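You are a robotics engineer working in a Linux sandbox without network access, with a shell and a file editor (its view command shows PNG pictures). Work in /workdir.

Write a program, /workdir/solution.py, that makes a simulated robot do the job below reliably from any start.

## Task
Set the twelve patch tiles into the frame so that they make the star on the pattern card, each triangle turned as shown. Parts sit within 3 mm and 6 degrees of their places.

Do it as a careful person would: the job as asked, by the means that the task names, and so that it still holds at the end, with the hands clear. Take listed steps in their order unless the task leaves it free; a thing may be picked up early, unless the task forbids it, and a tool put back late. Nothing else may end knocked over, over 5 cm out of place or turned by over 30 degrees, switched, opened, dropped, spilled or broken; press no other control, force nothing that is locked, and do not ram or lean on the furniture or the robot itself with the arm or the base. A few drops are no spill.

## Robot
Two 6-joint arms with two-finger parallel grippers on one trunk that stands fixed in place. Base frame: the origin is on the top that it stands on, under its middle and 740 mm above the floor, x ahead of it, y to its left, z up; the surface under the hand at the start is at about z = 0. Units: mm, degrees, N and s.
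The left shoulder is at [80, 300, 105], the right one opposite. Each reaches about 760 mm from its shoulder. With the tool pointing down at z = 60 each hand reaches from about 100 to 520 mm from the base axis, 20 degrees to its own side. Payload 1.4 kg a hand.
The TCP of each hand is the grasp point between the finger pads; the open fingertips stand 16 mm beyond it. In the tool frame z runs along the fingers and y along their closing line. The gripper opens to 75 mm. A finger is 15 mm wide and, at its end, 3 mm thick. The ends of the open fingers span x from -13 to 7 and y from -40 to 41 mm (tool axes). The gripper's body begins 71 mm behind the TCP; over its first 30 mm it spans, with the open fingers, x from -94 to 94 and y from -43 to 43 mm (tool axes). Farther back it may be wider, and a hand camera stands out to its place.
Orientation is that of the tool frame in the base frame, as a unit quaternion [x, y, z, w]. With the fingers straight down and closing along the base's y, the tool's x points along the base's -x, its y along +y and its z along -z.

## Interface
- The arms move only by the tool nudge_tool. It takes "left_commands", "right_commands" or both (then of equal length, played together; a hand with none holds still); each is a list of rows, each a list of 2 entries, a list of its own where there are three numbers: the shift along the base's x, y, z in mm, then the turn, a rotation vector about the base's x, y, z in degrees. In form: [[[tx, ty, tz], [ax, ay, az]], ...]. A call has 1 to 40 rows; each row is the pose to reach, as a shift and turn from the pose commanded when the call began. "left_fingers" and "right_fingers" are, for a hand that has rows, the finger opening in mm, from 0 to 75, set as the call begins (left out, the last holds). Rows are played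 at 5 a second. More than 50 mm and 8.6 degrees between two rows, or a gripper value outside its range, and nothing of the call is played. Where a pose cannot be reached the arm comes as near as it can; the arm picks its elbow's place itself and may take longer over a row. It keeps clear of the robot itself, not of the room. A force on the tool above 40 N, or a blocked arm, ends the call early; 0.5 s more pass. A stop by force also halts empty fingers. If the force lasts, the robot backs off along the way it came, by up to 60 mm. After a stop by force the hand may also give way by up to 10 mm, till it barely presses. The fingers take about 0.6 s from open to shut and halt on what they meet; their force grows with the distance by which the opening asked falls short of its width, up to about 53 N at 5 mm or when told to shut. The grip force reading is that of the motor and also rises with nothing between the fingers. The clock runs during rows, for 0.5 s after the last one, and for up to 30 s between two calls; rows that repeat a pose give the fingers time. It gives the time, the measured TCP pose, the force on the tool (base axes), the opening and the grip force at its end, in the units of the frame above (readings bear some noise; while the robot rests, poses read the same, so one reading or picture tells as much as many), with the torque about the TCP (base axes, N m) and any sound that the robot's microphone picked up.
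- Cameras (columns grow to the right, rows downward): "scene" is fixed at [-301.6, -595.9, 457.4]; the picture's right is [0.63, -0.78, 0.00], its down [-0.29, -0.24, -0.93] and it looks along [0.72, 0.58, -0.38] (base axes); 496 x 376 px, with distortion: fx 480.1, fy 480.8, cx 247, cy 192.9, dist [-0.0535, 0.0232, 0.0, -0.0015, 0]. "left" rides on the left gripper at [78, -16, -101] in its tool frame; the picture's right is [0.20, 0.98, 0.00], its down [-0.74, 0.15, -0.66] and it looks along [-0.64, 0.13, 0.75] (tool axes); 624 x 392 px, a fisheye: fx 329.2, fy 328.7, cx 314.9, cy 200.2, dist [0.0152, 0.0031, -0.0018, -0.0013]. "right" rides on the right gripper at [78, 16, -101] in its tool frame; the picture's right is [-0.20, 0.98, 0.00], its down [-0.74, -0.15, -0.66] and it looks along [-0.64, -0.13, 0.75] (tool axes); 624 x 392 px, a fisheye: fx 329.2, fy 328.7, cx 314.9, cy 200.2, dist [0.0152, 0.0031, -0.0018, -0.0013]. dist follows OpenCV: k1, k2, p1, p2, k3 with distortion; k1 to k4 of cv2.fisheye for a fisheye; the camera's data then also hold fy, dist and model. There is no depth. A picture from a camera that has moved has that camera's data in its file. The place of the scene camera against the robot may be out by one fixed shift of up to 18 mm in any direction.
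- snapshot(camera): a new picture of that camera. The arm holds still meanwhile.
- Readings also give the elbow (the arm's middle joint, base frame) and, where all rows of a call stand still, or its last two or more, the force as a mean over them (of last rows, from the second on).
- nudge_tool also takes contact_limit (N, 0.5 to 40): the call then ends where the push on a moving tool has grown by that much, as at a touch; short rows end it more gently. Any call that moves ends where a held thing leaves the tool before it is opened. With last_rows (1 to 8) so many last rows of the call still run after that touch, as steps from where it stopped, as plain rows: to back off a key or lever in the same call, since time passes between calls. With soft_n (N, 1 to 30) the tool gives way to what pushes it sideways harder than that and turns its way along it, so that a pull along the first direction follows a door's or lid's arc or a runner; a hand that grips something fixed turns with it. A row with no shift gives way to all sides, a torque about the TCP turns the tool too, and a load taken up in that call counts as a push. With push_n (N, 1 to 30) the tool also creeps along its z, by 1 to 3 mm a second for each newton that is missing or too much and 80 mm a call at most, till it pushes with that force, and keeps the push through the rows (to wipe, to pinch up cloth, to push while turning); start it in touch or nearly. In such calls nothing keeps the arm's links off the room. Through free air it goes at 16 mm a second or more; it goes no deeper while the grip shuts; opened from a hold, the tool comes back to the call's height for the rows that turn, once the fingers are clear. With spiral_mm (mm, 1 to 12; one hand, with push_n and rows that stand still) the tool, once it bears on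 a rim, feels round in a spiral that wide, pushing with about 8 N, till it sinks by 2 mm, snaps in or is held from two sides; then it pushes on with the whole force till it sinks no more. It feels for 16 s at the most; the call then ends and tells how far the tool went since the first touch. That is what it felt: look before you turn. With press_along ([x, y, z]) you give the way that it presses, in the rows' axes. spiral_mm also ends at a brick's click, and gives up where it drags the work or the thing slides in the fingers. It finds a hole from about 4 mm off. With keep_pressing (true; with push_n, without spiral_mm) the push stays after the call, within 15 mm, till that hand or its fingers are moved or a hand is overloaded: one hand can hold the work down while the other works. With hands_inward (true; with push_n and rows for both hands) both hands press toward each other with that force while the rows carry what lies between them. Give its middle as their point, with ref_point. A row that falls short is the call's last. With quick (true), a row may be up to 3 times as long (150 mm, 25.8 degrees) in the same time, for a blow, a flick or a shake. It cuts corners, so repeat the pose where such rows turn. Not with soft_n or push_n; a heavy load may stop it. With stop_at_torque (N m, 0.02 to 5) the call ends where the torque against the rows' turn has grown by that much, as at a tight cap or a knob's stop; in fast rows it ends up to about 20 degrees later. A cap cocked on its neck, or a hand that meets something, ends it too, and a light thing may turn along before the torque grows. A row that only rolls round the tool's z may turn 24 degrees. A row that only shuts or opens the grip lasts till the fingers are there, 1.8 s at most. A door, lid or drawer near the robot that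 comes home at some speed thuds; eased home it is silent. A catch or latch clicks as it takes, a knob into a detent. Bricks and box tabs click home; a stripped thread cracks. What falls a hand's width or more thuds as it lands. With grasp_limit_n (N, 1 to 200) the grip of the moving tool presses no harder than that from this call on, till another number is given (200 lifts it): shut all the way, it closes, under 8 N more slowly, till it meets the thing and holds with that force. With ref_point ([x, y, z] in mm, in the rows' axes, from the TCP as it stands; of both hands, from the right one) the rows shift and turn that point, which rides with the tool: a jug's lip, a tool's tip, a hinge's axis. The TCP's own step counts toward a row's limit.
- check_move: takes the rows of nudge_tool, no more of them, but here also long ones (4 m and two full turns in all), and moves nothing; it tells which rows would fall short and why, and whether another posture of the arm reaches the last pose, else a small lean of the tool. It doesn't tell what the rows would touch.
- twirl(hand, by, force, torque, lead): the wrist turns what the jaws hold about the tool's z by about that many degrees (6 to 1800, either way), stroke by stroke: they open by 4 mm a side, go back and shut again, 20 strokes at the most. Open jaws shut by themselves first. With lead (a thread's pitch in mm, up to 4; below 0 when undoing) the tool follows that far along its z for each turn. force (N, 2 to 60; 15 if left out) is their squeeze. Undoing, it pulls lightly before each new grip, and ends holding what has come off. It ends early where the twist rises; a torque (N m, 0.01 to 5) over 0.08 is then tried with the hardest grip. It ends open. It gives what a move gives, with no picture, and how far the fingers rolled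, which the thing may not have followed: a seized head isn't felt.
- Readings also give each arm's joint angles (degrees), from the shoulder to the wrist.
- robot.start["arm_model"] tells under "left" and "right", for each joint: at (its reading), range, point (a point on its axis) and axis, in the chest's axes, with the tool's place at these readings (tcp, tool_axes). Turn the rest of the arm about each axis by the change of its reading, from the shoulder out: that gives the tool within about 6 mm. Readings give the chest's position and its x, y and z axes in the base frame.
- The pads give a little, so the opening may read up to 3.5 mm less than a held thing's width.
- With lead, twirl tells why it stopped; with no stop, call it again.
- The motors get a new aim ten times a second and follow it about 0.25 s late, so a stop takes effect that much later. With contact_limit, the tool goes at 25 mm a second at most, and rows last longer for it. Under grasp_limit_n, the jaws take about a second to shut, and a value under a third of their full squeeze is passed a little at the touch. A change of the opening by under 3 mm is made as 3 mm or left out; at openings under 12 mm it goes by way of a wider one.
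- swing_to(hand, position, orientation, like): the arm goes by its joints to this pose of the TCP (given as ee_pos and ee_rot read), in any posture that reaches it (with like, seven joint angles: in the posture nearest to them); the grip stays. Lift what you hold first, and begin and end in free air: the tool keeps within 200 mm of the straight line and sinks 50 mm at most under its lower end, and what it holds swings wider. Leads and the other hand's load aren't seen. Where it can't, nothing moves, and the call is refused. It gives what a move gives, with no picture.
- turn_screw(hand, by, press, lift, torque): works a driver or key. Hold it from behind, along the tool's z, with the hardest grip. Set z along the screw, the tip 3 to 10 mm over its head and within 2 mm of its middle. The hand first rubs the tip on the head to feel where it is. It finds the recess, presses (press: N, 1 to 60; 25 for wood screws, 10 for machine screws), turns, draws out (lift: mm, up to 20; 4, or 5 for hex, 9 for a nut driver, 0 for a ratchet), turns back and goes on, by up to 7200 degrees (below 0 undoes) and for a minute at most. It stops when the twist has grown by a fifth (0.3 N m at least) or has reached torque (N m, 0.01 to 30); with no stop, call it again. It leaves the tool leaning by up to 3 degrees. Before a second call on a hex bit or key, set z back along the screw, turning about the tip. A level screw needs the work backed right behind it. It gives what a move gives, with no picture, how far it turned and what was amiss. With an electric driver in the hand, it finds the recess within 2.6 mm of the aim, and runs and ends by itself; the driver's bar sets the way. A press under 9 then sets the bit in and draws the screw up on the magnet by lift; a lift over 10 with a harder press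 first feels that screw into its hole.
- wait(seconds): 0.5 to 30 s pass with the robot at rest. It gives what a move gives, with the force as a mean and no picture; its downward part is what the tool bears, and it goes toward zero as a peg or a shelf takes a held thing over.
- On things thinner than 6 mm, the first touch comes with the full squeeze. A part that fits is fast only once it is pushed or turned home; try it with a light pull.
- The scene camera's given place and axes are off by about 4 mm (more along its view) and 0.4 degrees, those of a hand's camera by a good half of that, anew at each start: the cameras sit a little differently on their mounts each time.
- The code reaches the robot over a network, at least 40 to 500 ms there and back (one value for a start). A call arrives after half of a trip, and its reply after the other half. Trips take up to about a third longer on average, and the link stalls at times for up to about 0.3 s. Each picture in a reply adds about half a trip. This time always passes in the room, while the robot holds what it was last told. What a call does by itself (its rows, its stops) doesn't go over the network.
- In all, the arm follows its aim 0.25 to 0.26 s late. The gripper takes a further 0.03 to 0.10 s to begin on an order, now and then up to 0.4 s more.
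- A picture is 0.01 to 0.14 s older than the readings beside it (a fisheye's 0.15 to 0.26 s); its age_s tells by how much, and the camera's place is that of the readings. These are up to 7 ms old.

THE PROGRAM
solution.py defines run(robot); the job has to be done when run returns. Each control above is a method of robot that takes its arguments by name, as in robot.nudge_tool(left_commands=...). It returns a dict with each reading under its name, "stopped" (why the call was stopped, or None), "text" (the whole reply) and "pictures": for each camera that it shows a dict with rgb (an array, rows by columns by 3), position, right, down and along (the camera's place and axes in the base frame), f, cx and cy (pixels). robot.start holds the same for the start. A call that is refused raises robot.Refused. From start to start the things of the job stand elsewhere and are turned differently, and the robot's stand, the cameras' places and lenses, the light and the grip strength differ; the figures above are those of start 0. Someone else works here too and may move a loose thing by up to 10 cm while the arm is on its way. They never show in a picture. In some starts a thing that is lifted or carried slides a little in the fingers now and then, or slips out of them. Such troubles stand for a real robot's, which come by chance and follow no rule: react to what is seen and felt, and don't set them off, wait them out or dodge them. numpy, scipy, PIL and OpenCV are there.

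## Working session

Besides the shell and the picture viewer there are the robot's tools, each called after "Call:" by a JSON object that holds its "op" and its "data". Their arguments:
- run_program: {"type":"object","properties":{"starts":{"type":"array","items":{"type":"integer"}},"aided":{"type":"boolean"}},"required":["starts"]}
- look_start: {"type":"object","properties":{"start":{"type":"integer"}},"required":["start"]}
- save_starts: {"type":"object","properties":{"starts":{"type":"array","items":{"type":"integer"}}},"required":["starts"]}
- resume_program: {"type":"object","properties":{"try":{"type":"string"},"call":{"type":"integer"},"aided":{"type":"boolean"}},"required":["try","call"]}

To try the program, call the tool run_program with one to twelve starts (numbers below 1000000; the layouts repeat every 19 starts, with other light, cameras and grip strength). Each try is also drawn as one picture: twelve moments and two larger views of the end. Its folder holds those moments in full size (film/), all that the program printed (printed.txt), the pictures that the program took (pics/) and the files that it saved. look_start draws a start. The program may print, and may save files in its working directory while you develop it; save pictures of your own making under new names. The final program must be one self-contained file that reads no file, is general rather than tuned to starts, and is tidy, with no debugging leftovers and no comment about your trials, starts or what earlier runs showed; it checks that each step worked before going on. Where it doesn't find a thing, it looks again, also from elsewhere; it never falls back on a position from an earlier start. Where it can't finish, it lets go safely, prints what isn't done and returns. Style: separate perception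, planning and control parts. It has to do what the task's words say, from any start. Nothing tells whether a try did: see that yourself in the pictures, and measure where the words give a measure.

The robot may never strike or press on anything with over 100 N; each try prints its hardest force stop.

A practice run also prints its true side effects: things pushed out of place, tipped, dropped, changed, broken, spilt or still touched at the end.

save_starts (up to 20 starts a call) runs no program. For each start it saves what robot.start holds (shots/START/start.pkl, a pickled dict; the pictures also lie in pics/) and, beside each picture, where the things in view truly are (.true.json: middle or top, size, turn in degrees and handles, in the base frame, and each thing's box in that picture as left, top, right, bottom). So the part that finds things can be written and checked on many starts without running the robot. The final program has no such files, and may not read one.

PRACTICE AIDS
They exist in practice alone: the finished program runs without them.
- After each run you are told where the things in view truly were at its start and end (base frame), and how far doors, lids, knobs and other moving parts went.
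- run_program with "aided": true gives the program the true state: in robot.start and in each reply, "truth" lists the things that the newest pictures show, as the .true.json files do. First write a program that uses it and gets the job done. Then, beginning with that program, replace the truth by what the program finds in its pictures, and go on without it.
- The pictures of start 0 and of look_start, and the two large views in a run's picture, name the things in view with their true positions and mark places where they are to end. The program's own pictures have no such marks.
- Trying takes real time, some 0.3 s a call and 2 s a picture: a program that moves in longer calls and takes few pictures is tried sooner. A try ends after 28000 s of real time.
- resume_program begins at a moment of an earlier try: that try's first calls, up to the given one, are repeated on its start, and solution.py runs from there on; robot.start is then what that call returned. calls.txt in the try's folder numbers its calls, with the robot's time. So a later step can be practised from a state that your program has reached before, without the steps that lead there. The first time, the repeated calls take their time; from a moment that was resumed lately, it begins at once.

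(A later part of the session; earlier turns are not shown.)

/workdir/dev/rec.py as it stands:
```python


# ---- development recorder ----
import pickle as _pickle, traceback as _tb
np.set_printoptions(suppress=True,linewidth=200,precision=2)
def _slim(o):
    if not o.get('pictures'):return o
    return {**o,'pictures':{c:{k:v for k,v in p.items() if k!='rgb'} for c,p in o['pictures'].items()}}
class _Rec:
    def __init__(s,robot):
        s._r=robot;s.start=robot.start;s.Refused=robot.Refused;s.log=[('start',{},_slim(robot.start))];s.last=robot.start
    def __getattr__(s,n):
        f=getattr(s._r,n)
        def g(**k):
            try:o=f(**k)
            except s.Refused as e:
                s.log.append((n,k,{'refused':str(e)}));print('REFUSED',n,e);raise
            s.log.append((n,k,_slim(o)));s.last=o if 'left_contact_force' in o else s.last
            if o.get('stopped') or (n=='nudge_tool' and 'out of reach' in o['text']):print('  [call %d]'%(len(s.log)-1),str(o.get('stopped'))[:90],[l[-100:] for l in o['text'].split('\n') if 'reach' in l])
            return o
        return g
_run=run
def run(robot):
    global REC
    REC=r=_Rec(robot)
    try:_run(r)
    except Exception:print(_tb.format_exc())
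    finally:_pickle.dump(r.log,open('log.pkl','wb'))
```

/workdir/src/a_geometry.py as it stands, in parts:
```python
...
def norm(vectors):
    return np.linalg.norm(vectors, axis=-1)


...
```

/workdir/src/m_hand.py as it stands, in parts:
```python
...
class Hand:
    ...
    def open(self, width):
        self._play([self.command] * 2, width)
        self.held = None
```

```bash
cd /workdir; awk '$1>=146 && $1<=216' /tmp/trace_11_9.txt | cut -c1-200; awk '$1>=20 && $1<=31' /tmp/trace_11_14.txt | cut -c1-200;  awk '$1>=168 && $1<=189' /tmp/trace_11_12.txt | cut -c1-200; python3 - <<'EOF'
import pickle,numpy as np
for s in (10,11,12,13,14):
    L=pickle.load(open('runs/011_start%d/log.pkl'%s,'rb'))
    for i,(n,k,o) in enumerate(L):
        if n=='check_move' and 'short' in o['text']:
            r=np.array(k.get('left_commands') or k.get('right_commands'))[:,1]
            print(s,i,len(r),'jump %.0f'%np.linalg.norm(np.diff(r,axis=0),axis=1).max(),'first %.0f'%np.linalg.norm(r[0]),o['text'][:230])
EOF
```

```text
 146 MOVE left blue [333.9 340.6  26. ] yaw -109 tilt 1.3 None -> (3, 2) 1 pitch 0
 148     look l 177_left [334.6 336.4  74.4] frame False 0/0 seen 3 known 12 open 6  F [-0.1  0.   0.7]
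 150     look l 179_left [332.8 337.8  34. ] frame False 0/0 seen 3 known 12 open 6  F [-0.3 -0.2  0. ]
 152     shut 42.8
 153   pick True
 155     look l 185_left [375.3   8.7  73.1] frame True 215/223 s1.2 seen 3 known 11 open 6 held[-1.   0.6  4.1] rel[-0.8  1.2 32.5 -0.2  0.5  0.2] F [-0.7  0.5  0.8]
 157     look l 187_left [375.8   8.9  52.7] frame True 175/178 s1.6 seen 4 known 11 open 6 held[-1.   0.6  4.2] rel[-0.4  1.5 12.   0.5  0.2  0.2] F [ 1.5 -1.8 -0.2]
 159     look l 189_left [376.4   6.9  51.8] frame True 176/181 s0.7 seen 3 known 11 open 6 held[-1.1  0.6  4.2] rel[ 0.3 -0.4 11.1  0.3  0.2  0.1] F [-1.8  2.9 -1.4]
 161     look l 191_left [376.2   7.2  43.3] frame True 160/164 s0.9 seen 4 known 11 open 6 held[-0.8  0.7  4. ] rel[-0.1 -0.   2.9  0.3 -0.2  0.2] F [ 2.7 -4.3  6.6]
 163     look l 193_left [376.7   6.6  74.9] frame True 204/210 s1.1 seen 4 known 11 open 6 held[-1.   0.6  3.9] rel[ 0.5 -0.9 34.5 -1.1 -0.5 -0.3] F [ 2.2 -2.   0.9]
 165     look l 195_left [374.3   7.5  53.5] frame True 177/179 s0.9 seen 4 known 11 open 6 held[-1.   0.6  4.1] rel[-1.9 -0.  13.   0.   0.1 -0.3] F [ 0.5  0.7 -0.1]
 167     look l 197_left [376.4   5.3  51.6] frame True 177/180 s2.3 seen 4 known 11 open 6 held[-1.1  0.7  4.3] rel[ 0.4 -2.3 10.9  0.2  0.1 -0.1] F [-2.1  2.  -1.6]
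 169     look l 200_left [374.8   7.6  49.6] frame True 171/179 s0.9 seen 4 known 11 open 6 held[-1.   0.6  4.1] rel[-1.3  0.1  9.1  0.4  0.4 -0.1] F [ 2.3 -3.   0.5]
 171     look l 202_left [376.4   8.5  43.3] frame True 163/166 s1.0 seen 4 known 11 open 6 held[-0.9  0.5  3.8] rel[ 0.1  0.9  3.1 -1.2 -0.3 -0.1] F [ 2.3 -4.5  4. ]
 173     look l 204_left [379.5  10.   78.2] frame True 220/225 s2.7 seen 4 known 11 open 6 held[-1.   0.5  4. ] rel[ 3.2  2.4 37.8 -0.8 -0.6  0.4] F [-2.   2.8 -1.2]
 175     look l 206_left [377.5   6.1  50.6] frame True 176/179 s1.2 seen 4 known 11 open 6 held[-1.   0.6  4. ] rel[ 1.2 -1.4 10.1  0.7  0.5  0.2] F [-2.1  3.2 -0.7]
 177     look l 208_left [375.2   7.8  50.6] frame True 163/167 s1.5 seen 4 known 11 open 6 held[-1.1  0.6  4.1] rel[-1.2  0.3 10.   0.8  0.3  0.2] F [ 3.4 -3.9  0.9]
 179     look l 210_left [375.5   7.6  43.3] frame True 155/158 s1.5 seen 4 known 11 open 6 held[-0.7  0.5  3.7] rel[-1.1  0.1  3.2  0.7 -0.   0.1] F [ 3.2 -3.6  3.9]
 181     look l 212_left [376.1   6.7  74.6] frame True 203/205 s1.1 seen 4 known 11 open 6 held[-1.1  0.6  4.1] rel[-0.4 -1.5 34.1 -1.4 -0.5 -0.4] F [ 0.7 -1.5 -0.4]
 183     look l 215_left [376.1   7.4  55. ] frame True 183/188 s0.5 seen 4 known 11 open 6 held[-1.1  0.7  4.2] rel[-0.4 -0.6 14.5 -0.3  0.2  0.1] F [-2.5  2.1 -0.7]
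 185     look l 217_left [377.4   8.3  43.2] frame True 160/164 s1.4 seen 4 known 11 open 6 held[-0.9  0.6  3.8] rel[ 0.8  0.5  3.   0.1 -0.1  0.1] F [ 3.4 -3.8  9.2]
 187     look l 219_left [377.9   7.8  72.1] frame True 203/218 s1.3 seen 4 known 11 open 6 held[-1.   0.6  3.9] rel[ 1.3 -0.1 31.7 -0.2 -0.2  0. ] F [-1.8  2.3 -1.3]
 189     look l 221_left [376.8   8.7  50.5] frame True 168/174 s1.4 seen 4 known 11 open 6 held[-1.   0.6  4.1] rel[ 0.3  0.9 10.   0.6  0.3  0.2] F [ 2.3 -2.5  0.2]
 191     look l 223_left [375.4   8.5  52. ] frame True 168/172 s0.6 seen 4 known 11 open 6 held[-1.1  0.6  4.2] rel[-1.1  0.4 11.4  0.2 -0.1 -0.2] F [ 2.8 -2.2 -0.8]
 193     look l 225_left [376.7   7.8  43.4] frame True 161/163 s0.9 seen 4 known 11 open 6 held[-1.   0.6  4. ] rel[ 0.2 -0.3  2.9  0.  -0.2 -0.1] F [-2.1  1.3  0.9]
 193   insert False
 193   put_back
 198     look l 231_left [329.9 337.5  74.3] frame False 0/0 seen 3 known 12 open 6  F [ 2.1  0.7 -0.5]
 199 MOVE left blue [416.5 150.2  27.2] yaw -154 tilt 0.3 None -> (3, 2) 1 pitch 10
 201     look l 234_left [412.9 148.1  79.9] frame False 26/26 seen 2 known 12 open 6  F [-1.8  1.2  0.2]
 203     look l 236_left [412.6 149.7  31.2] frame True 42/42 s1.1 seen 2 known 12 open 6  F [-3.8  1.3 -0.4]
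 205     shut 42.8
 206   pick True
 208     look l 242_left [378.9  11.5  80.1] frame True 209/216 s1.2 seen 4 known 11 open 6 held[-2.5  0.5  7.3] rel[ 2.6  1.2 36.9  0.   0.3  0.4] F [ 5.9 -4.7  1. ]
 210     look l 244_left [375.3  10.9  55.1] frame True 189/195 s1.1 seen 4 known 11 open 6 held[-2.6  0.5  7.3] rel[-1.   0.6 11.9  0.3  0.5  0.1] F [ 2.8 -2.3  1.4]
 212     look l 246_left [375.5  10.3  43.7] frame True 181/185 s0.2 seen 4 known 11 open 6 held[-2.2  0.4  6.9] rel[-0.9  0.5  0.9  0.3  0.  -0.3] F [ 2.6 -3.9  4.3]
 212   insert True
 215     look l 249_left [376.3   9.7  71.3] frame True 207/235 s0.8 seen 5 known 12 open 5  F [ 2.5 -2.4 -0.1]
 216 MOVE left blue [158.7 191.4  27. ] yaw 155 tilt 0.4 None -> (2, 3) 3 pitch 0
  20 MOVE right blue [ 444.9 -314.5   29.8] yaw -62 tilt 1.0 None -> (2, 0) 0 pitch 0
  22     look r 028_right [ 442.  -314.4   79.7] frame True 78/78 s1.9 seen 2 known 12 open 12  F [-3.3 -0.7  0.1]
  24     look r 031_right [ 439.8 -314.8   33.6] frame False 24/24 seen 1 known 11 open 12  F [-0.1 -0.2  1.1]
  24   sight_tile False
  25     shut 0.0
  25   close_on False
  28     look r 036_right [ 444.2 -315.5   76. ] frame True 53/53 s0.8 seen 1 known 11 open 12  F [-1.4  0.  -1.8]
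  28   pick False
  28   survey
  30     look r 039_right [ 415.  -240.   114.5] frame True 131/139 s1.4 seen 4 known 12 open 12  F [ 2.5 -0.7  1. ]
  30   survey
  31 MOVE right red [ 487.  -179.5   26.4] yaw 108 tilt 0.8 None -> (2, 1) 2 pitch 10
 169     look l 202_left [383.1 119.5  73.3] frame True 319/348 s1.0 seen 2 known 12 open 4  F [ 0.1  1.3 -0.5]
 170 MOVE left red [262.1 345.1  30. ] yaw -57 tilt 1.4 None -> (2, 2) 3 pitch 0
 172     look l 205_left [261.5 345.4  78.2] frame True 72/74 s1.7 seen 2 known 12 open 4  F [ 2.2 -0.3 -0.7]
 174     look l 207_left [260.6 347.8  33.8] frame True 44/44 s0.5 seen 1 known 12 open 4  F [3.3 0.3 1.2]
 175     shut 42.9
 176   pick True
 178     look l 212_left [383.5  62.1  77.9] frame True 205/205 s1.3 seen 4 known 11 open 4 held[-3.1  0.2  6.3] rel[ 3.  -0.9 35.4 -0.  -0.1  0.6] F [-3.6  2.1 -0.7]
 180     look l 214_left [380.4  63.7  52.5] frame True 194/197 s1.7 seen 5 known 11 open 4 held[-2.7 -0.1  5.6] rel[-0.4  1.3 10.7 -0.   0.3  0.1] F [ 2.6 -2.5  0.4]
 182     look l 216_left [380.3  62.1  43.7] frame True 186/187 s0.5 seen 4 known 11 open 4 held[-3.4  0.2  6.6] rel[-0.1 -1.   0.9 -0.4 -0.2 -0.1] F [-0.6  0.4  0.8]
 182   insert True
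 185     look l 219_left [379.2  60.9  73.4] frame True 210/231 s0.9 seen 6 known 12 open 4  F [-2.7  2.9 -1.5]
 186 MOVE left blue [380.5 119.   36.8] yaw -89 tilt 3.5 None -> (2, 3) 3 pitch 0
 188     look l 222_left [378.1 116.3  77.7] frame True 286/287 s1.3 seen 3 known 12 open 3  F [-0.4  1.3 -1.2]
 188   pick False
 189   cannot follow
10 93 30 jump 353 first 0 right hand would fall short: row 28, 29, 30 (row 28: joint 6 at its end (1 is at the shoulder); short by 5.0 mm and 160.0 degrees; another posture of the arm reaches the last pose)
11 107 40 jump 354 first 0 right hand would fall short: row 33, 34, 35, 36, 37, 38, 39, 40 (row 33: joint 6 at its end (1 is at the shoulder); short by 7.0 mm and 149.0 degrees; another posture of the arm reaches the last pose)
12 189 39 jump 355 first 0 left hand would fall short: row 38, 39 (row 38: joint 6 at its end (1 is at the shoulder); short by 4.0 mm and 135.0 degrees; another posture of the arm reaches the last pose)
12 190 40 jump 355 first 5 left hand would fall short: row 38, 39, 40 (row 38: joint 6 at its end (1 is at the shoulder); short by 2.0 mm and 126.0 degrees; another posture of the arm reaches the last pose)
12 208 38 jump 355 first 0 left hand would fall short: row 37, 38 (row 37: joint 6 at its end (1 is at the shoulder); short by 4.0 mm and 135.0 degrees; another posture of the arm reaches the last pose)
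12 209 40 jump 355 first 5 left hand would fall short: row 38, 39, 40 (row 38: joint 6 at its end (1 is at the shoulder); short by 3.0 mm and 127.0 degrees; another posture of the arm reaches the last pose)
12 210 35 jump 355 first 0 left hand would fall short: row 34, 35 (row 34: joint 6 at its end (1 is at the shoulder); short by 5.0 mm and 136.0 degrees; another posture of the arm reaches the last pose)
12 211 37 jump 355 first 0 left hand would fall short: row 35, 36, 37 (row 35: joint 6 at its end (1 is at the shoulder); short by 4.0 mm and 127.0 degrees; another posture of the arm reaches the last pose)
13 226 29 jump 5 first 0 right hand would fall short: row 28, 29 (row 28: the arm would meet the robot's body; short by 5.0 mm and 4.0 degrees; no clear posture reaches the last pose from here; it does with the tool turned by [-11.0, 10.0, -2.0] degrees a
13 243 30 jump 5 first 0 right hand would fall short: row 28, 29, 30 (row 28: the arm would meet the robot's body; short by 5.0 mm and 4.0 degrees; no clear posture reaches the last pose from here; it does with the tool turned by [-10.0, 10.0, -5.0] degre
13 244 20 jump 3 first 0 right hand would fall short: row 18, 19, 20 (row 18: the arm would meet the robot's body; short by 10.0 mm and 3.0 degrees; no clear posture reaches the last pose from here; it does with the tool turned by [-22.0, 20.0, -5.0] degr
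13 245 17 jump 4 first 0 right hand would fall short: row 15, 16, 17 (row 15: the arm would meet the robot's body; short by 8.0 mm and 2.0 degrees; no clear posture reaches the last pose from here; it does with the tool turned by [0.0, 29.0, -6.0] degrees
13 246 34 jump 4 first 0 right hand would fall short: row 31, 32, 33, 34 (row 31: the arm would meet the robot's body; short by 5.0 mm and 4.0 degrees; no clear posture reaches the last pose from here; it does with the tool turned by [-19.0, 19.0, -13.0] 
14 49 39 jump 355 first 0 right hand would fall short: row 38, 39 (row 38: joint 6 at its end (1 is at the shoulder); short by 4.0 mm and 133.0 degrees; another posture of the arm reaches the last pose)
```

```bash
cd /workdir; ls; ls src dev runs; wc -l src/*; cat dev/build.sh
```

```text
__pycache__
dev
pics
runs
shots
solution.py
src
start0
dev:
all.sh
arm0.py
build.sh
cam.py
dump.py
e3.py
e4.py
e5.py
ed.py
fit0.py
kin.py
load.py
mont.py
poses0.pkl
rec.py
ref.py
replay.py
smoke.py
t1.py
t10.py
t11.py
t12.py
t13.py
t14.py
t15.py
t16.py
t17.py
t18.py
t19.py
t2.py
t20.py
t21.py
t22.py
t23.py
t24.py
t25.py
t26.py
t27.py
t3.py
t4.py
t5.py
t6.py
t7.py
t8.py
t9.py
templates.pkl
tex.py
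vf.py
vt.py

runs:
002_start1
003_start0
004_start0
005_start0
006_start0
006_start1
006_start2
006_start3
006_start4
006_start5
007_start0
007_start3
008_start3
008_start6
008_start7
008_start8
009_start7
010_start7
011_start10
011_start11
011_start12
011_start13
011_start14
011_start9

src:
a_geometry.py
b_view.py
c_calibration.py
d_frame.py
e_tiles.py
f_card.py
g_world.py
j_plan.py
m_hand.py
z_job.py
  181 src/a_geometry.py
  239 src/b_view.py
  118 src/c_calibration.py
   55 src/d_frame.py
  163 src/e_tiles.py
   84 src/f_card.py
  130 src/g_world.py
  170 src/j_plan.py
  104 src/m_hand.py
  296 src/z_job.py
 1540 total
#!/bin/bash
# usage: build.sh [extra files]; "final" builds without recorder
cd /workdir
if [ "$1" = final ]; then cat src/[a-z]_*.py > solution.py
elif [ -z "$1" ]; then cat src/[a-z]_*.py dev/rec.py > solution.py
else cat src/[a-y]_*.py "$@" dev/rec.py > solution.py; fi
python3 -m py_compile solution.py && wc -l solution.py
```

```bash
cd /workdir; cat src/z_job.py
```

```text
# =============================================================================
# The job
# =============================================================================

class Job:
    """Looks, plans and carries tile after tile until the frame shows the card's pattern."""
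    MOST_MOVES = 45
    RELEASE = 53        # opening that frees a tile between its neighbours

    def __init__(self, robot):
        sides = ("left", "right")
        calibration = Calibration({side: Kinematics(robot.start, side) for side in sides},
                                  {side: read_mount(robot.start, side) for side in sides})
        self.hands = {side: Hand(robot, side, calibration) for side in sides}
        self.world = World(calibration)
        self.planner = Planner(self.world)
        self.busy = None    # the hand that is away from its rest

    # ---- moving about ----

    def make_way_for(self, hand):
        if self.busy not in (None, hand):
            self.rest(self.busy)
        self.busy = hand

    def travel(self, hand, goal, fingers=None):
        """Brings a hand to a pose through free air; true if it got there with what it holds."""
        self.make_way_for(hand)
        for _ in range(3):
            way = goal and self.planner.way(hand.side, hand.pose, goal, hand.held and hand.held.pose)
            if way is None:
                return False
            hand.move(way, fingers=fingers)
            if hand.held and not hand.grips_tile:
                return False
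            miss = hand.pose.minus(goal)
            if norm(miss[:3]) < 6 and norm(miss[3:]) < 4:
                return True
        return False

    def rest(self, hand):
        self.travel(hand, self.planner.outlook(hand.side, [280, hand.sign * 350, 115], hand.sign * 10))
        self.busy = None

    def look(self, hand):
        sight = self.world.update(hand.look(), hand.side, hand.reading, hand.held)
        if sight.held:
            hand.held.pose = sight.held
        return sight

    def look_from(self, hand, position, yaw, pitch=0):
        """Looks from a place, with shut fingers as they hide less; None if the hand can't get there."""
        if self.travel(hand, self.planner.outlook(hand.side, position, yaw, pitch), fingers=0):
            return self.look(hand)
        return None

    # ---- finding things ----

    def find_frame(self, hand):
        """Looks till the frame has been seen from two places, which also tells where the hand truly is."""
        seen = 0
        for x, y, yaw in ((250, 150, -30), (320, 140, -80), (220, 100, -10), (300, 220, -50), (200, 170, -70)):
            sight = self.look_from(hand, [x, hand.sign * y, 125], hand.sign * yaw)
            seen += bool(sight and sight.shows_frame)
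            if seen == 2:
                break
        return seen > 0

    def read_card(self, hand):
        """Looks at the card past the fingers; a partial reading tells where to aim next."""
        block = self.world.frame.p * [1, 1, 0] + [260, -50, 135]
        for x, y, aside in ((260, 180, 30), (260, 180, 30), (230, 120, -33), (300, 220, 22), (240, 100, 40)):
            position = np.array([x, hand.sign * y, 150])
            way = block - position + 120 * X
            yaw = np.degrees(np.arctan2(way[1], way[0])) + hand.sign * aside
            if self.travel(hand, self.planner.outlook(hand.side, position, yaw, 40), fingers=0):
                card = read_card(hand.look(), hand.camera, block)
                if card and card.complete:
                    self.world.card = card
                    return
                block = card.pose.p if card else block

    def survey(self, hand, thorough=False):
        """Looks over the hand's side of the table till no tile is missing."""
        usual = [(290, -25, 0), (290, 15, 0), (200, 15, -10), (200, -35, -10)]
        further = [(360, -10, 10), (340, 30, 0), (230, 50, 0), (160, -10, -20), (240, -65, 0), (340, -50, 0)]
        for radius, bearing, pitch in further + usual if thorough else usual:
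            if self.world.tiles_missing():
                yaw = hand.sign * bearing
                position = hand.arm.points[0] * [1, 1, 0] + turn(yaw * Z) @ [radius, 0, 115]
                self.look_from(hand, position, yaw, pitch)

    def hands_in_turn(self):
        return sorted(self.hands.values(), key=lambda hand: hand is not self.busy)

    def inspect(self):
        """Looks afresh at every tile in the frame; true if all of them sit as the card shows."""
        for tile in self.world.tiles:
            tile.doubt = np.inf
        for x, y, yaw in ((-50, 45, -10), (40, 45, -10), (-40, 10, -50), (50, 70, -60)):
            for hand in self.hands_in_turn():
                unsure = [tile for tile in self.world.tiles if tile.seat and tile.doubt > 2]
                if any(hand.sign * self.world.frame.local(tile.pose.p)[1] > 0 for tile in unsure):
                    self.look_from(hand, self.world.frame.place([x, hand.sign * y, 85]), hand.sign * yaw)
        return not self.world.open_cells()

    # ---- carrying a tile ----

    def sight_tile(self, hand, tile, within):
        """Looks, and gives the tile as it lies now if that is about where it was."""
        tile.doubt = np.inf
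        near = [seen for seen in self.look(hand).tiles if seen.colour == tile.colour
                and norm(seen.pose.p - tile.pose.p) < within and abs(seen.pose.minus(tile.pose)[5]) < 15]
        return near[0] if near else None

    def pick(self, hand, move):
        """Takes the move's tile and lifts it; gives the pose at which it lay, or None."""
        tool, above = move.tile.pose @ move.grasp, lifted(move.tile.pose) @ move.grasp
        if not self.travel(hand, above, self.planner.opening_for(tool, move.tile)):
            self.planner.shun(tool, Planner.NO_WAY / 2)
            return None
        tile = self.sight_tile(hand, move.tile, 25)
        if tile is None:
            self.planner.shun(tool, 10)
        if tile is None or (self.world.is_home(tile) and not self.world.is_home(move.tile)):
            return None
        tool, above = tile.pose @ move.grasp, lifted(tile.pose) @ move.grasp
        opening = self.planner.opening_for(tool, tile)
        if abs(opening - hand.opening) > 3:
            hand.open(opening)
        near = tile.pose.shifted(18 * tile.pose.R[:, 2]) @ move.grasp
        if hand.move([near, near, tool], step=10) and self.close_on(hand, tile, move.grasp):
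            self.world.tiles = [other for other in self.world.tiles if norm(other.pose.p - tile.pose.p) > 15]
            hand.move([above], step=12)
            return tile.pose
        self.planner.shun(tool, 10)
        hand.open(opening)
        hand.move([above], step=12)
        self.look(hand)
        return None

    def close_on(self, hand, tile, grasp):
        """Shuts the fingers, once they are seen to stand on either side of the tile."""
        tile = self.sight_tile(hand, tile, 12) or tile
        miss = hand.pose.minus(tile.pose @ grasp)
        if norm(miss[:3]) > 8:
            return False
        if abs(miss[2]) > 1.5 or norm(miss[:2]) > 4:
            hand.move([tile.pose @ grasp])
        hand.shut()
        if hand.grips_tile:
            lay = hand.pose.inverse() @ tile.pose
            hand.held = Tile(tile.colour, Pose(lay.p * [1, 0, 1], grasp.R.T))
        return hand.grips_tile

    def off_seat(self, hand, cell, turns):
        """The twist by which the held tile is away from its seat."""
        return (hand.pose @ hand.held.pose).minus(self.world.frame @ seated(cell, turns))

    def over_seat(self, hand, cell, turns, shift):
        """The tool pose that holds the tile so far from its seat."""
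        return (self.world.frame @ seated(cell, turns)).shifted(shift) @ hand.held.pose.inverse()

    def bring_over(self, hand, cell, turns):
        """Carries the held tile to above its pocket; true once the pocket is seen there, and empty."""
        for rise in (0, 0, 25, 50):
            above = lifted(self.world.frame @ seated(cell, turns)).shifted(rise * Z)
            if not self.travel(hand, above @ hand.held.pose.inverse()):
                return False
            if self.look(hand).shows_frame and norm(self.off_seat(hand, cell, turns)[:2]) < 8:
                return not self.world.tiles_over(cell)
        return False

    def line_up(self, hand, cell, turns, aim):
        """Brings the held tile just over its pocket; true once it is seen to be there."""
        for attempt in range(5):
            if not (hand.move([self.over_seat(hand, cell, turns, aim + HOVER * Z)], step=10) and hand.grips_tile):
                return False
            sight = self.look(hand)
            miss = self.off_seat(hand, cell, turns)
            near = norm(miss[:2] - aim[:2]) < 1.4 + 0.3 * attempt and abs(miss[2] - HOVER) < 3 and norm(miss[3:]) < 1.5
            if near and (sight.shows_frame and sight.held or attempt > 1):
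                return True
        return False

    def insert(self, hand, cell, turns):
        """Sets the held tile into a pocket; true once it is seen to lie flat in it.

        If it lands on the rim, the next aim makes up for the way in which it has strayed.
        """
        aim = np.zeros(3)
        for _ in range(5):
            if not (self.bring_over(hand, cell, turns) and self.line_up(hand, cell, turns, aim)):
                return False
            hand.move([self.over_seat(hand, cell, turns, aim - 0.5 * Z)], step=3, touching=True)
            self.world.calibration.loosen_frame(0.5, 0.15)
            if not hand.grips_tile:
                return False
            self.look(hand)
            miss = self.off_seat(hand, cell, turns)
            if miss[2] < 2.8 and norm(miss[:2]) < 3 and norm(miss[3:]) < 4:
                return True
            aim[:2] = np.clip(0.6 * (aim[:2] - miss[:2]), -1.5, 1.5)
        return False

    def put_back(self, hand, place):
        """Lays the held tile down where it was taken."""
        if self.travel(hand, lifted(place) @ hand.held.pose.inverse()):
            hand.move([place @ hand.held.pose.inverse()], step=10, touching=True)

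    def let_go(self, hand):
        """Opens the fingers, rises and looks what has become of the tile."""
        hand.open(self.RELEASE)
        hand.move([hand.pose.shifted(Z * max(0.0, CARRY_Z + 22 - hand.pose.p[2]))], step=12)
        self.look(hand)

    def choose_move(self):
        """The planner's best move whose grasp the robot can take without meeting itself, or None."""
        for _ in range(30):
            move = self.planner.next_move(self.busy and self.busy.side)
            if move is None:
                break
            hand, tool = self.hands[move.side], move.tile.pose @ move.grasp
            self.make_way_for(hand)
            way = self.planner.way(hand.side, hand.pose, lifted(move.tile.pose) @ move.grasp, None)
            if way and hand.can_follow(way + [tool]):
                return move
            self.planner.shun(tool, Planner.NO_WAY / 2)
        return None

    def carry(self, move):
        hand = self.hands[move.side]
        place = self.pick(hand, move)
        if place is None:
            return
        if not (hand.grips_tile and self.insert(hand, move.cell, move.turns)) and hand.grips_tile:
            self.planner.shun(self.world.frame @ seated(move.cell, move.turns) @ move.grasp, 10)
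            self.put_back(hand, place)
        self.let_go(hand)

    # ---- the whole ----

    def prepare(self):
        for hand in self.hands.values():
            self.find_frame(hand)
            if self.world.frame_known and not self.world.card:
                self.read_card(hand)
            if self.world.card:
                self.survey(hand)

    def work(self):
        """Does the job; gives None, or what isn't done."""
        for _ in range(2):
            if not self.world.card:
                self.prepare()
        if not self.world.card:
            return "no tile is set: " + ("the card can't be read" if self.world.frame_known else "no frame was found")
        missing, stuck = 0, 0
        for _ in range(self.MOST_MOVES):
            if self.world.tiles_missing() > missing:
                for hand in self.hands_in_turn():
                    self.survey(hand, thorough=True)
            missing = self.world.tiles_missing()
            if not self.world.open_cells() and self.inspect():
                return None
            move = self.choose_move()
            if move:
                self.carry(move)
            elif stuck < 2:
                stuck, missing = stuck + 1, 0
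                self.planner.shunned.clear()
                for hand in self.hands_in_turn():
                    self.find_frame(hand)
            else:
                break
        cells = ", ".join(f"row {4 - i} column {4 - j}" for i, j in self.world.open_cells())
        return f"no right tile sits in {cells}" if cells else None

    def finish(self):
        """Leaves the hands empty and clear of the work."""
        for hand in self.hands_in_turn():
            if hand.held:
                hand.move([hand.pose.shifted(-Z * max(0.0, hand.pose.p[2] - 45))], step=8, touching=True)
                self.let_go(hand)
        if self.busy:
            self.rest(self.busy)


def run(robot):
    job = Job(robot)
    try:
        undone = job.work()
    except robot.Refused as refusal:
        undone = f"the robot refused a call: {refusal}"
    job.finish()
    print(f"Not done: {undone}." if undone else "All twelve tiles sit in the frame as the card shows.")
```

```bash
cd /workdir; cat src/m_hand.py src/j_plan.py
```

```text
# =============================================================================
# Control: one hand
# =============================================================================

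def read_tool(reply, side):
    return Pose(reply[side + "_ee_pos"], Rotation.from_quat(reply[side + "_ee_rot"]).as_matrix())


def read_mount(start, side):
    """A hand's camera in the axes of its tool."""
    picture = start["pictures"][side]
    axes = np.array([picture["right"], picture["down"], picture["along"]]).T
    return read_tool(start, side).inverse() @ Pose(picture["position"], turn(turn_vector(axes)))


def between(first, last, step, angle=7.0):
    """Poses from `first` (left out) to `last`, no further apart than a step and an angle."""
    twist = last.minus(first)
    count = max(1, int(np.ceil(max(norm(twist[:3]) / step, norm(twist[3:]) / angle))))
    return [first.moved(twist * (i + 1) / count) for i in range(count)]


class Hand:
    """Moves one hand. Poses are true ones unless they are called readings or commands."""
    MOST_ROWS = 40
    GRIP_FORCE = 25

    def __init__(self, robot, side, calibration):
        self.robot, self.side, self.calibration = robot, side, calibration
        self.arm = calibration.kinematics[side]
        self.sign = np.sign(self.arm.points[0, 1])
        self.held = None        # the tile in the fingers, in the tool's axes
        self._note(robot.start)
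        self.command = self.reading

    def _note(self, reply):
        self.reading = read_tool(reply, self.side)
        self.opening = reply[self.side + "_gripper_width"]
        self.calibration.follow(self.side, np.array(reply[self.side + "_joint angles"])[self.arm.used])

    @property
    def pose(self):
        return self.calibration.true_tool(self.side, self.reading)

    @property
    def camera(self):
        return self.calibration.camera(self.side, self.reading)

    @property
    def grips_tile(self):
        return TILE - 5 < self.opening < TILE + 2.5

    def look(self):
        picture = self.robot.snapshot(camera=self.side)["pictures"][self.side]
        return View(picture, self.calibration.mount(self.side), self.opening)

    def _rows(self, commands):
        return {self.side + "_commands": [pose.minus(self.command).reshape(2, 3).tolist() for pose in commands]}

    def _commands(self, poses, step):
        """Commands that lead through the poses along straight lines; None if one can't be reached."""
        joints = self.calibration.joints_for(self.side, poses)
        if np.isnan(joints).any():
            return None
        commands = [self.command]
        for q in joints:
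            commands += between(commands[-1], self.arm.pose(q), step)
        return commands[1:]

    def _play(self, commands, fingers=None, **options):
        """False if the hand was stopped or fell short."""
        if fingers is not None:
            options[self.side + "_fingers"] = float(fingers)
        for first in range(0, len(commands), self.MOST_ROWS):
            part = commands[first:first + self.MOST_ROWS]
            reply = self.robot.nudge_tool(**self._rows(part), **options)
            self._note(reply)
            if reply["stopped"] or "out of reach" in reply["text"]:
                self.command = self.reading
                return False
            self.command = part[-1]
        return True

    def can_follow(self, poses):
        """Whether the robot finds these poses in reach and clear of its own body."""
        commands = self._commands(poses, 400)
        return commands is not None and "fall short" not in self.robot.check_move(**self._rows(commands[-40:]))["text"]

    def move(self, poses, step=35.0, fingers=None, touching=False):
        """Moves through the poses. In free air the next move is reckoned from where this one ends."""
        commands = self._commands(poses, step)
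        arrived = commands is not None and self._play(commands + commands[-1:], fingers)
        if not touching:
            self.command = self.reading
        return arrived

    def shut(self):
        self._play([self.command], 0, grasp_limit_n=self.GRIP_FORCE)

    def open(self, width):
        self._play([self.command] * 2, width)
        self.held = None


# =============================================================================
# Planning
# =============================================================================

CARRY_Z = 52.0                      # nothing of the hand or its load goes lower on the way
HOVER = RIM - FLOOR + 5.0           # a tile is lined up so far above its seat, clear of the rim
GRASP_DEPTH = 10.0                  # of the fingertips below a tile's top
PITCHES = (0, 10, 18, 25, -15, -25)     # leans of the tool with which a tile may be held
OPENINGS = (66, 60, 54)
FINGER_ENDS = np.array([(x, y, FINGER_TIP) for x in (-13, 7) for y in (-36, 36)])
HAND_CORNERS = np.array([*FINGER_ENDS, *itertools.product((-94, 94), (-43, 43), (-71, -101)),
                         *itertools.product((100,), (-40, 40), (-85, -125)),
                         *itertools.product((-55, 55), (-55, 55), (-190,))])


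def grasp_pose(quarter, pitch):
    """The tool in the axes of a tile that it holds."""
    tool = pointing_down(0 * Z, 90 * quarter, pitch)
    tips = -Z * (GRASP_DEPTH - 10 * abs(np.sin(np.radians(pitch))))
    return tool.shifted(tips - tool.place([-2, 0, FINGER_TIP]))


GRASPS = [[grasp_pose(quarter, pitch) for pitch in PITCHES] for quarter in range(4)]


def lifted(tile):
    """A tile's pose when it has been raised to the carrying height."""
    return tile.shifted(tile.R[:, 2] * max(28.0, CARRY_Z + TILE_HEIGHT - tile.p[2]))


def box_distance(points, pose, size):
    """From points to a box whose top has this pose; negative inside."""
    half = np.array(size) / 2
    out = np.abs(pose.local(points) + half * Z) - half
    return norm(np.maximum(out, 0)) + np.minimum(out.max(-1), 0)


@dataclass
class Move:
    """One hand takes a tile with a grasp and sets it into a pocket."""
    side: str
    tile: Tile
    grasp: Pose
    cell: tuple
    turns: int


class Planner:
    """Chooses which tile goes where with which hand and grasp, and the ways there."""
    NO_WAY = 1e3
    DETOUR = 30.0       # the cost of setting a tile down to take it anew

    def __init__(self, world):
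        self.world, self.calibration = world, world.calibration
        self.sides = list(self.calibration.kinematics)
        self.shunned = []

    def shun(self, tool, cost):
        """A tool pose has given trouble."""
        self.shunned.append((tool, cost))

    def margins(self, side, tools):
        return self.calibration.kinematics[side].margin(self.calibration.joints_for(side, tools))

    def finger_room(self, tool, tile, opening):
        """How far the open fingers stay from what lies around a tile."""
        points = tool.place([(x, sign * y, z) for x in (-14, -3, 8) for sign in (-1, 1)
                             for y in (TILE / 2 + 1, opening / 2 + 4.5) for z in (FINGER_TIP, 4, -10)])
        frame = self.world.frame
        others = [other.pose for other in self.world.tiles if other is not tile]
        others += [frame @ seated(cell) for cell in CORNERS]
        room = [box_distance(points, pose, (TILE, TILE, TILE_HEIGHT)).min() for pose in others
                if norm(pose.p - tool.p) < 110]
        if not over_frame(frame, tool.p):
            room.append(box_distance(points, frame.shifted(RIM * Z), (FRAME, FRAME, RIM)).min())
        return min(room, default=20.0)

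    def opening_for(self, tool, tile):
        return next((width for width in OPENINGS if self.finger_room(tool, tile, width) > 3), OPENINGS[-1])

    def costs(self, pose, tile=None):
        """The cost of holding a tile at this pose, by hand, quarter and pitch."""
        tools = [at @ grasp for at in (pose, lifted(pose)) for row in GRASPS for grasp in row]
        shape = (2, 4, len(PITCHES))
        corners = np.array([tool.place(HAND_CORNERS) for tool in tools])
        card_room = self.world.card.clearance(corners).min(1).reshape(shape).min(0)
        common = (np.array(PITCHES) / 14) ** 2 + np.where(card_room < 12, self.NO_WAY, 0.0)
        for index, tool in zip(np.ndindex(shape[1:]), tools):
            if tile:
                room = self.finger_room(tool, tile, OPENINGS[-1])
                common[index] += self.NO_WAY if room < -1.5 else 1.5 * max(0.0, 4 - room) ** 2
            common[index] += sum(cost for bad, cost in self.shunned
                                 if norm(tool.p - bad.p) < 15 and norm(tool.minus(bad)[3:]) < 5)
        costs = []
        for side in self.sides:
            axis = self.calibration.kinematics[side].points[0]
            margin = self.margins(side, tools).reshape(shape).min(0)
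            cameras = np.array([tool.place(self.calibration.mounts[side].p) for tool in tools])
            base_room = norm((cameras - axis)[:, :2]).reshape(shape).min(0)
            across = -pose.p[1] * np.sign(axis[1])
            cost = common + 8 / np.maximum(margin, 1) + np.maximum(0, 110 - base_room) / 2 + max(0.0, across / 60)
            costs.append(np.where((margin < 3) | (base_room < 84) | (across > 200), self.NO_WAY, cost))
        return np.array(costs)

    def next_move(self, busy_side):
        """The next step of the cheapest way to fill the open cells with the known tiles, or None."""
        world = self.world
        over = {cell: world.tiles_over(cell) for cell in CELLS}
        pockets = {cell: self.costs(world.frame @ seated(cell)) for cell in CELLS}
        pockets = {(cell, turns): np.roll(pockets[cell], -turns, 1) for cell in CELLS for turns in range(4)}
        steps = []
        for colour in COLOURS:
            tiles = [tile for tile in world.tiles if tile.colour == colour]
            goals = [(cell, turns) for cell, (wanted, turns) in world.card.pattern.items() if wanted == colour]
            if not tiles:
                continue
            routes = [[self._route(tile, pick, goal, pockets, over) for goal in goals]
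                      for tile, pick in ((tile, self.costs(tile.pose, tile)) for tile in tiles)]
            pairs = zip(*linear_sum_assignment([[cost for cost, _ in row] for row in routes]))
            steps += [routes[i][j] for i, j in pairs]
        ready = [(cost, move) for cost, move in steps if move and all(t is move.tile for t in over[move.cell])]
        return max(ready, key=lambda step: self._urgency(*step, busy_side))[1] if ready else None

    def _route(self, tile, pick, goal, pockets, over):
        """The cost of bringing a tile to a goal, if need be by way of another seat, and the first step."""
        if tile.seat == goal:
            return -self.DETOUR, None
        stops = [stop for stop in pockets if stop[0] == goal[0] or all(t is tile for t in over[stop[0]])]
        cost, stop = (pick + pockets[goal]).min(), goal
        if cost > self.DETOUR:
            cost, stop = min((cost, goal), *(((pick + pockets[stop]).min() + (pockets[stop] + pockets[goal]).min()
                                              + self.DETOUR, stop) for stop in stops))
        if cost >= self.NO_WAY:
            return self.NO_WAY, None
        side, quarter, pitch = np.unravel_index((pick + pockets[stop]).argmin(), pick.shape)
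        return cost, Move(self.sides[side], tile, GRASPS[quarter][pitch], *stop)

    def _urgency(self, cost, move, busy_side):
        """Tiles astray on the frame come first, then the busy hand's, the far pockets before the near."""
        astray = over_frame(self.world.frame, move.tile.pose.p, 20) * (1000 + 10 * move.tile.pose.p[2])
        detour = self.world.card.pattern[move.cell] != (move.tile.colour, move.turns)
        return astray + 200 * detour + 100 * (move.side == busy_side) + 10 * move.cell[0] - cost

    def way(self, side, start, goal, load):
        """Tool poses from start to goal that keep above the tiles and before the card; None if out of reach."""
        corners = HAND_CORNERS if load is None else np.vstack([HAND_CORNERS, load.place(TILE_CORNERS)])
        floor = max([CARRY_Z - 1] + [tile.pose.place(TILE_CORNERS)[:, 2].max() + 8 for tile in self.world.tiles])

        def cleared(tool):
            tool = tool.shifted(Z * max(0.0, floor - tool.place(corners)[:, 2].min()))
            room = self.world.card.clearance(tool.place(corners)).min() if self.world.card else np.inf
            return tool.shifted(-X * max(0.0, 12 - room))

        first, last = self.calibration.joints[side], self.calibration.joints_for(side, [goal])[0]
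        if self.calibration.kinematics[side].margin(last) < 0.5:
            return None
        count = int(np.abs(last - first).max() / 4) + 1
        joints = first + np.linspace(0, 1, count + 1)[1:-1, None] * (last - first)
        return [cleared(tool) for tool in [start] + self.calibration.poses_at(side, joints)] + [goal]

    def outlook(self, side, position, yaw, pitch=0):
        """A tool pose for a look: as asked, or leaning outward or lower as the arm needs it."""
        tools = [pointing_down(np.array(position) - sink * Z, yaw, pitch + lean)
                 for sink, lean in ((0, 0), (0, 8), (20, 0), (20, 8), (0, 16), (20, 16), (20, 24))]
        for tool, margin in zip(tools, self.margins(side, tools)):
            if margin > 2 and (not self.world.card or self.world.card.clearance(tool.place(HAND_CORNERS)).min() > 20):
                return tool
        return None
```

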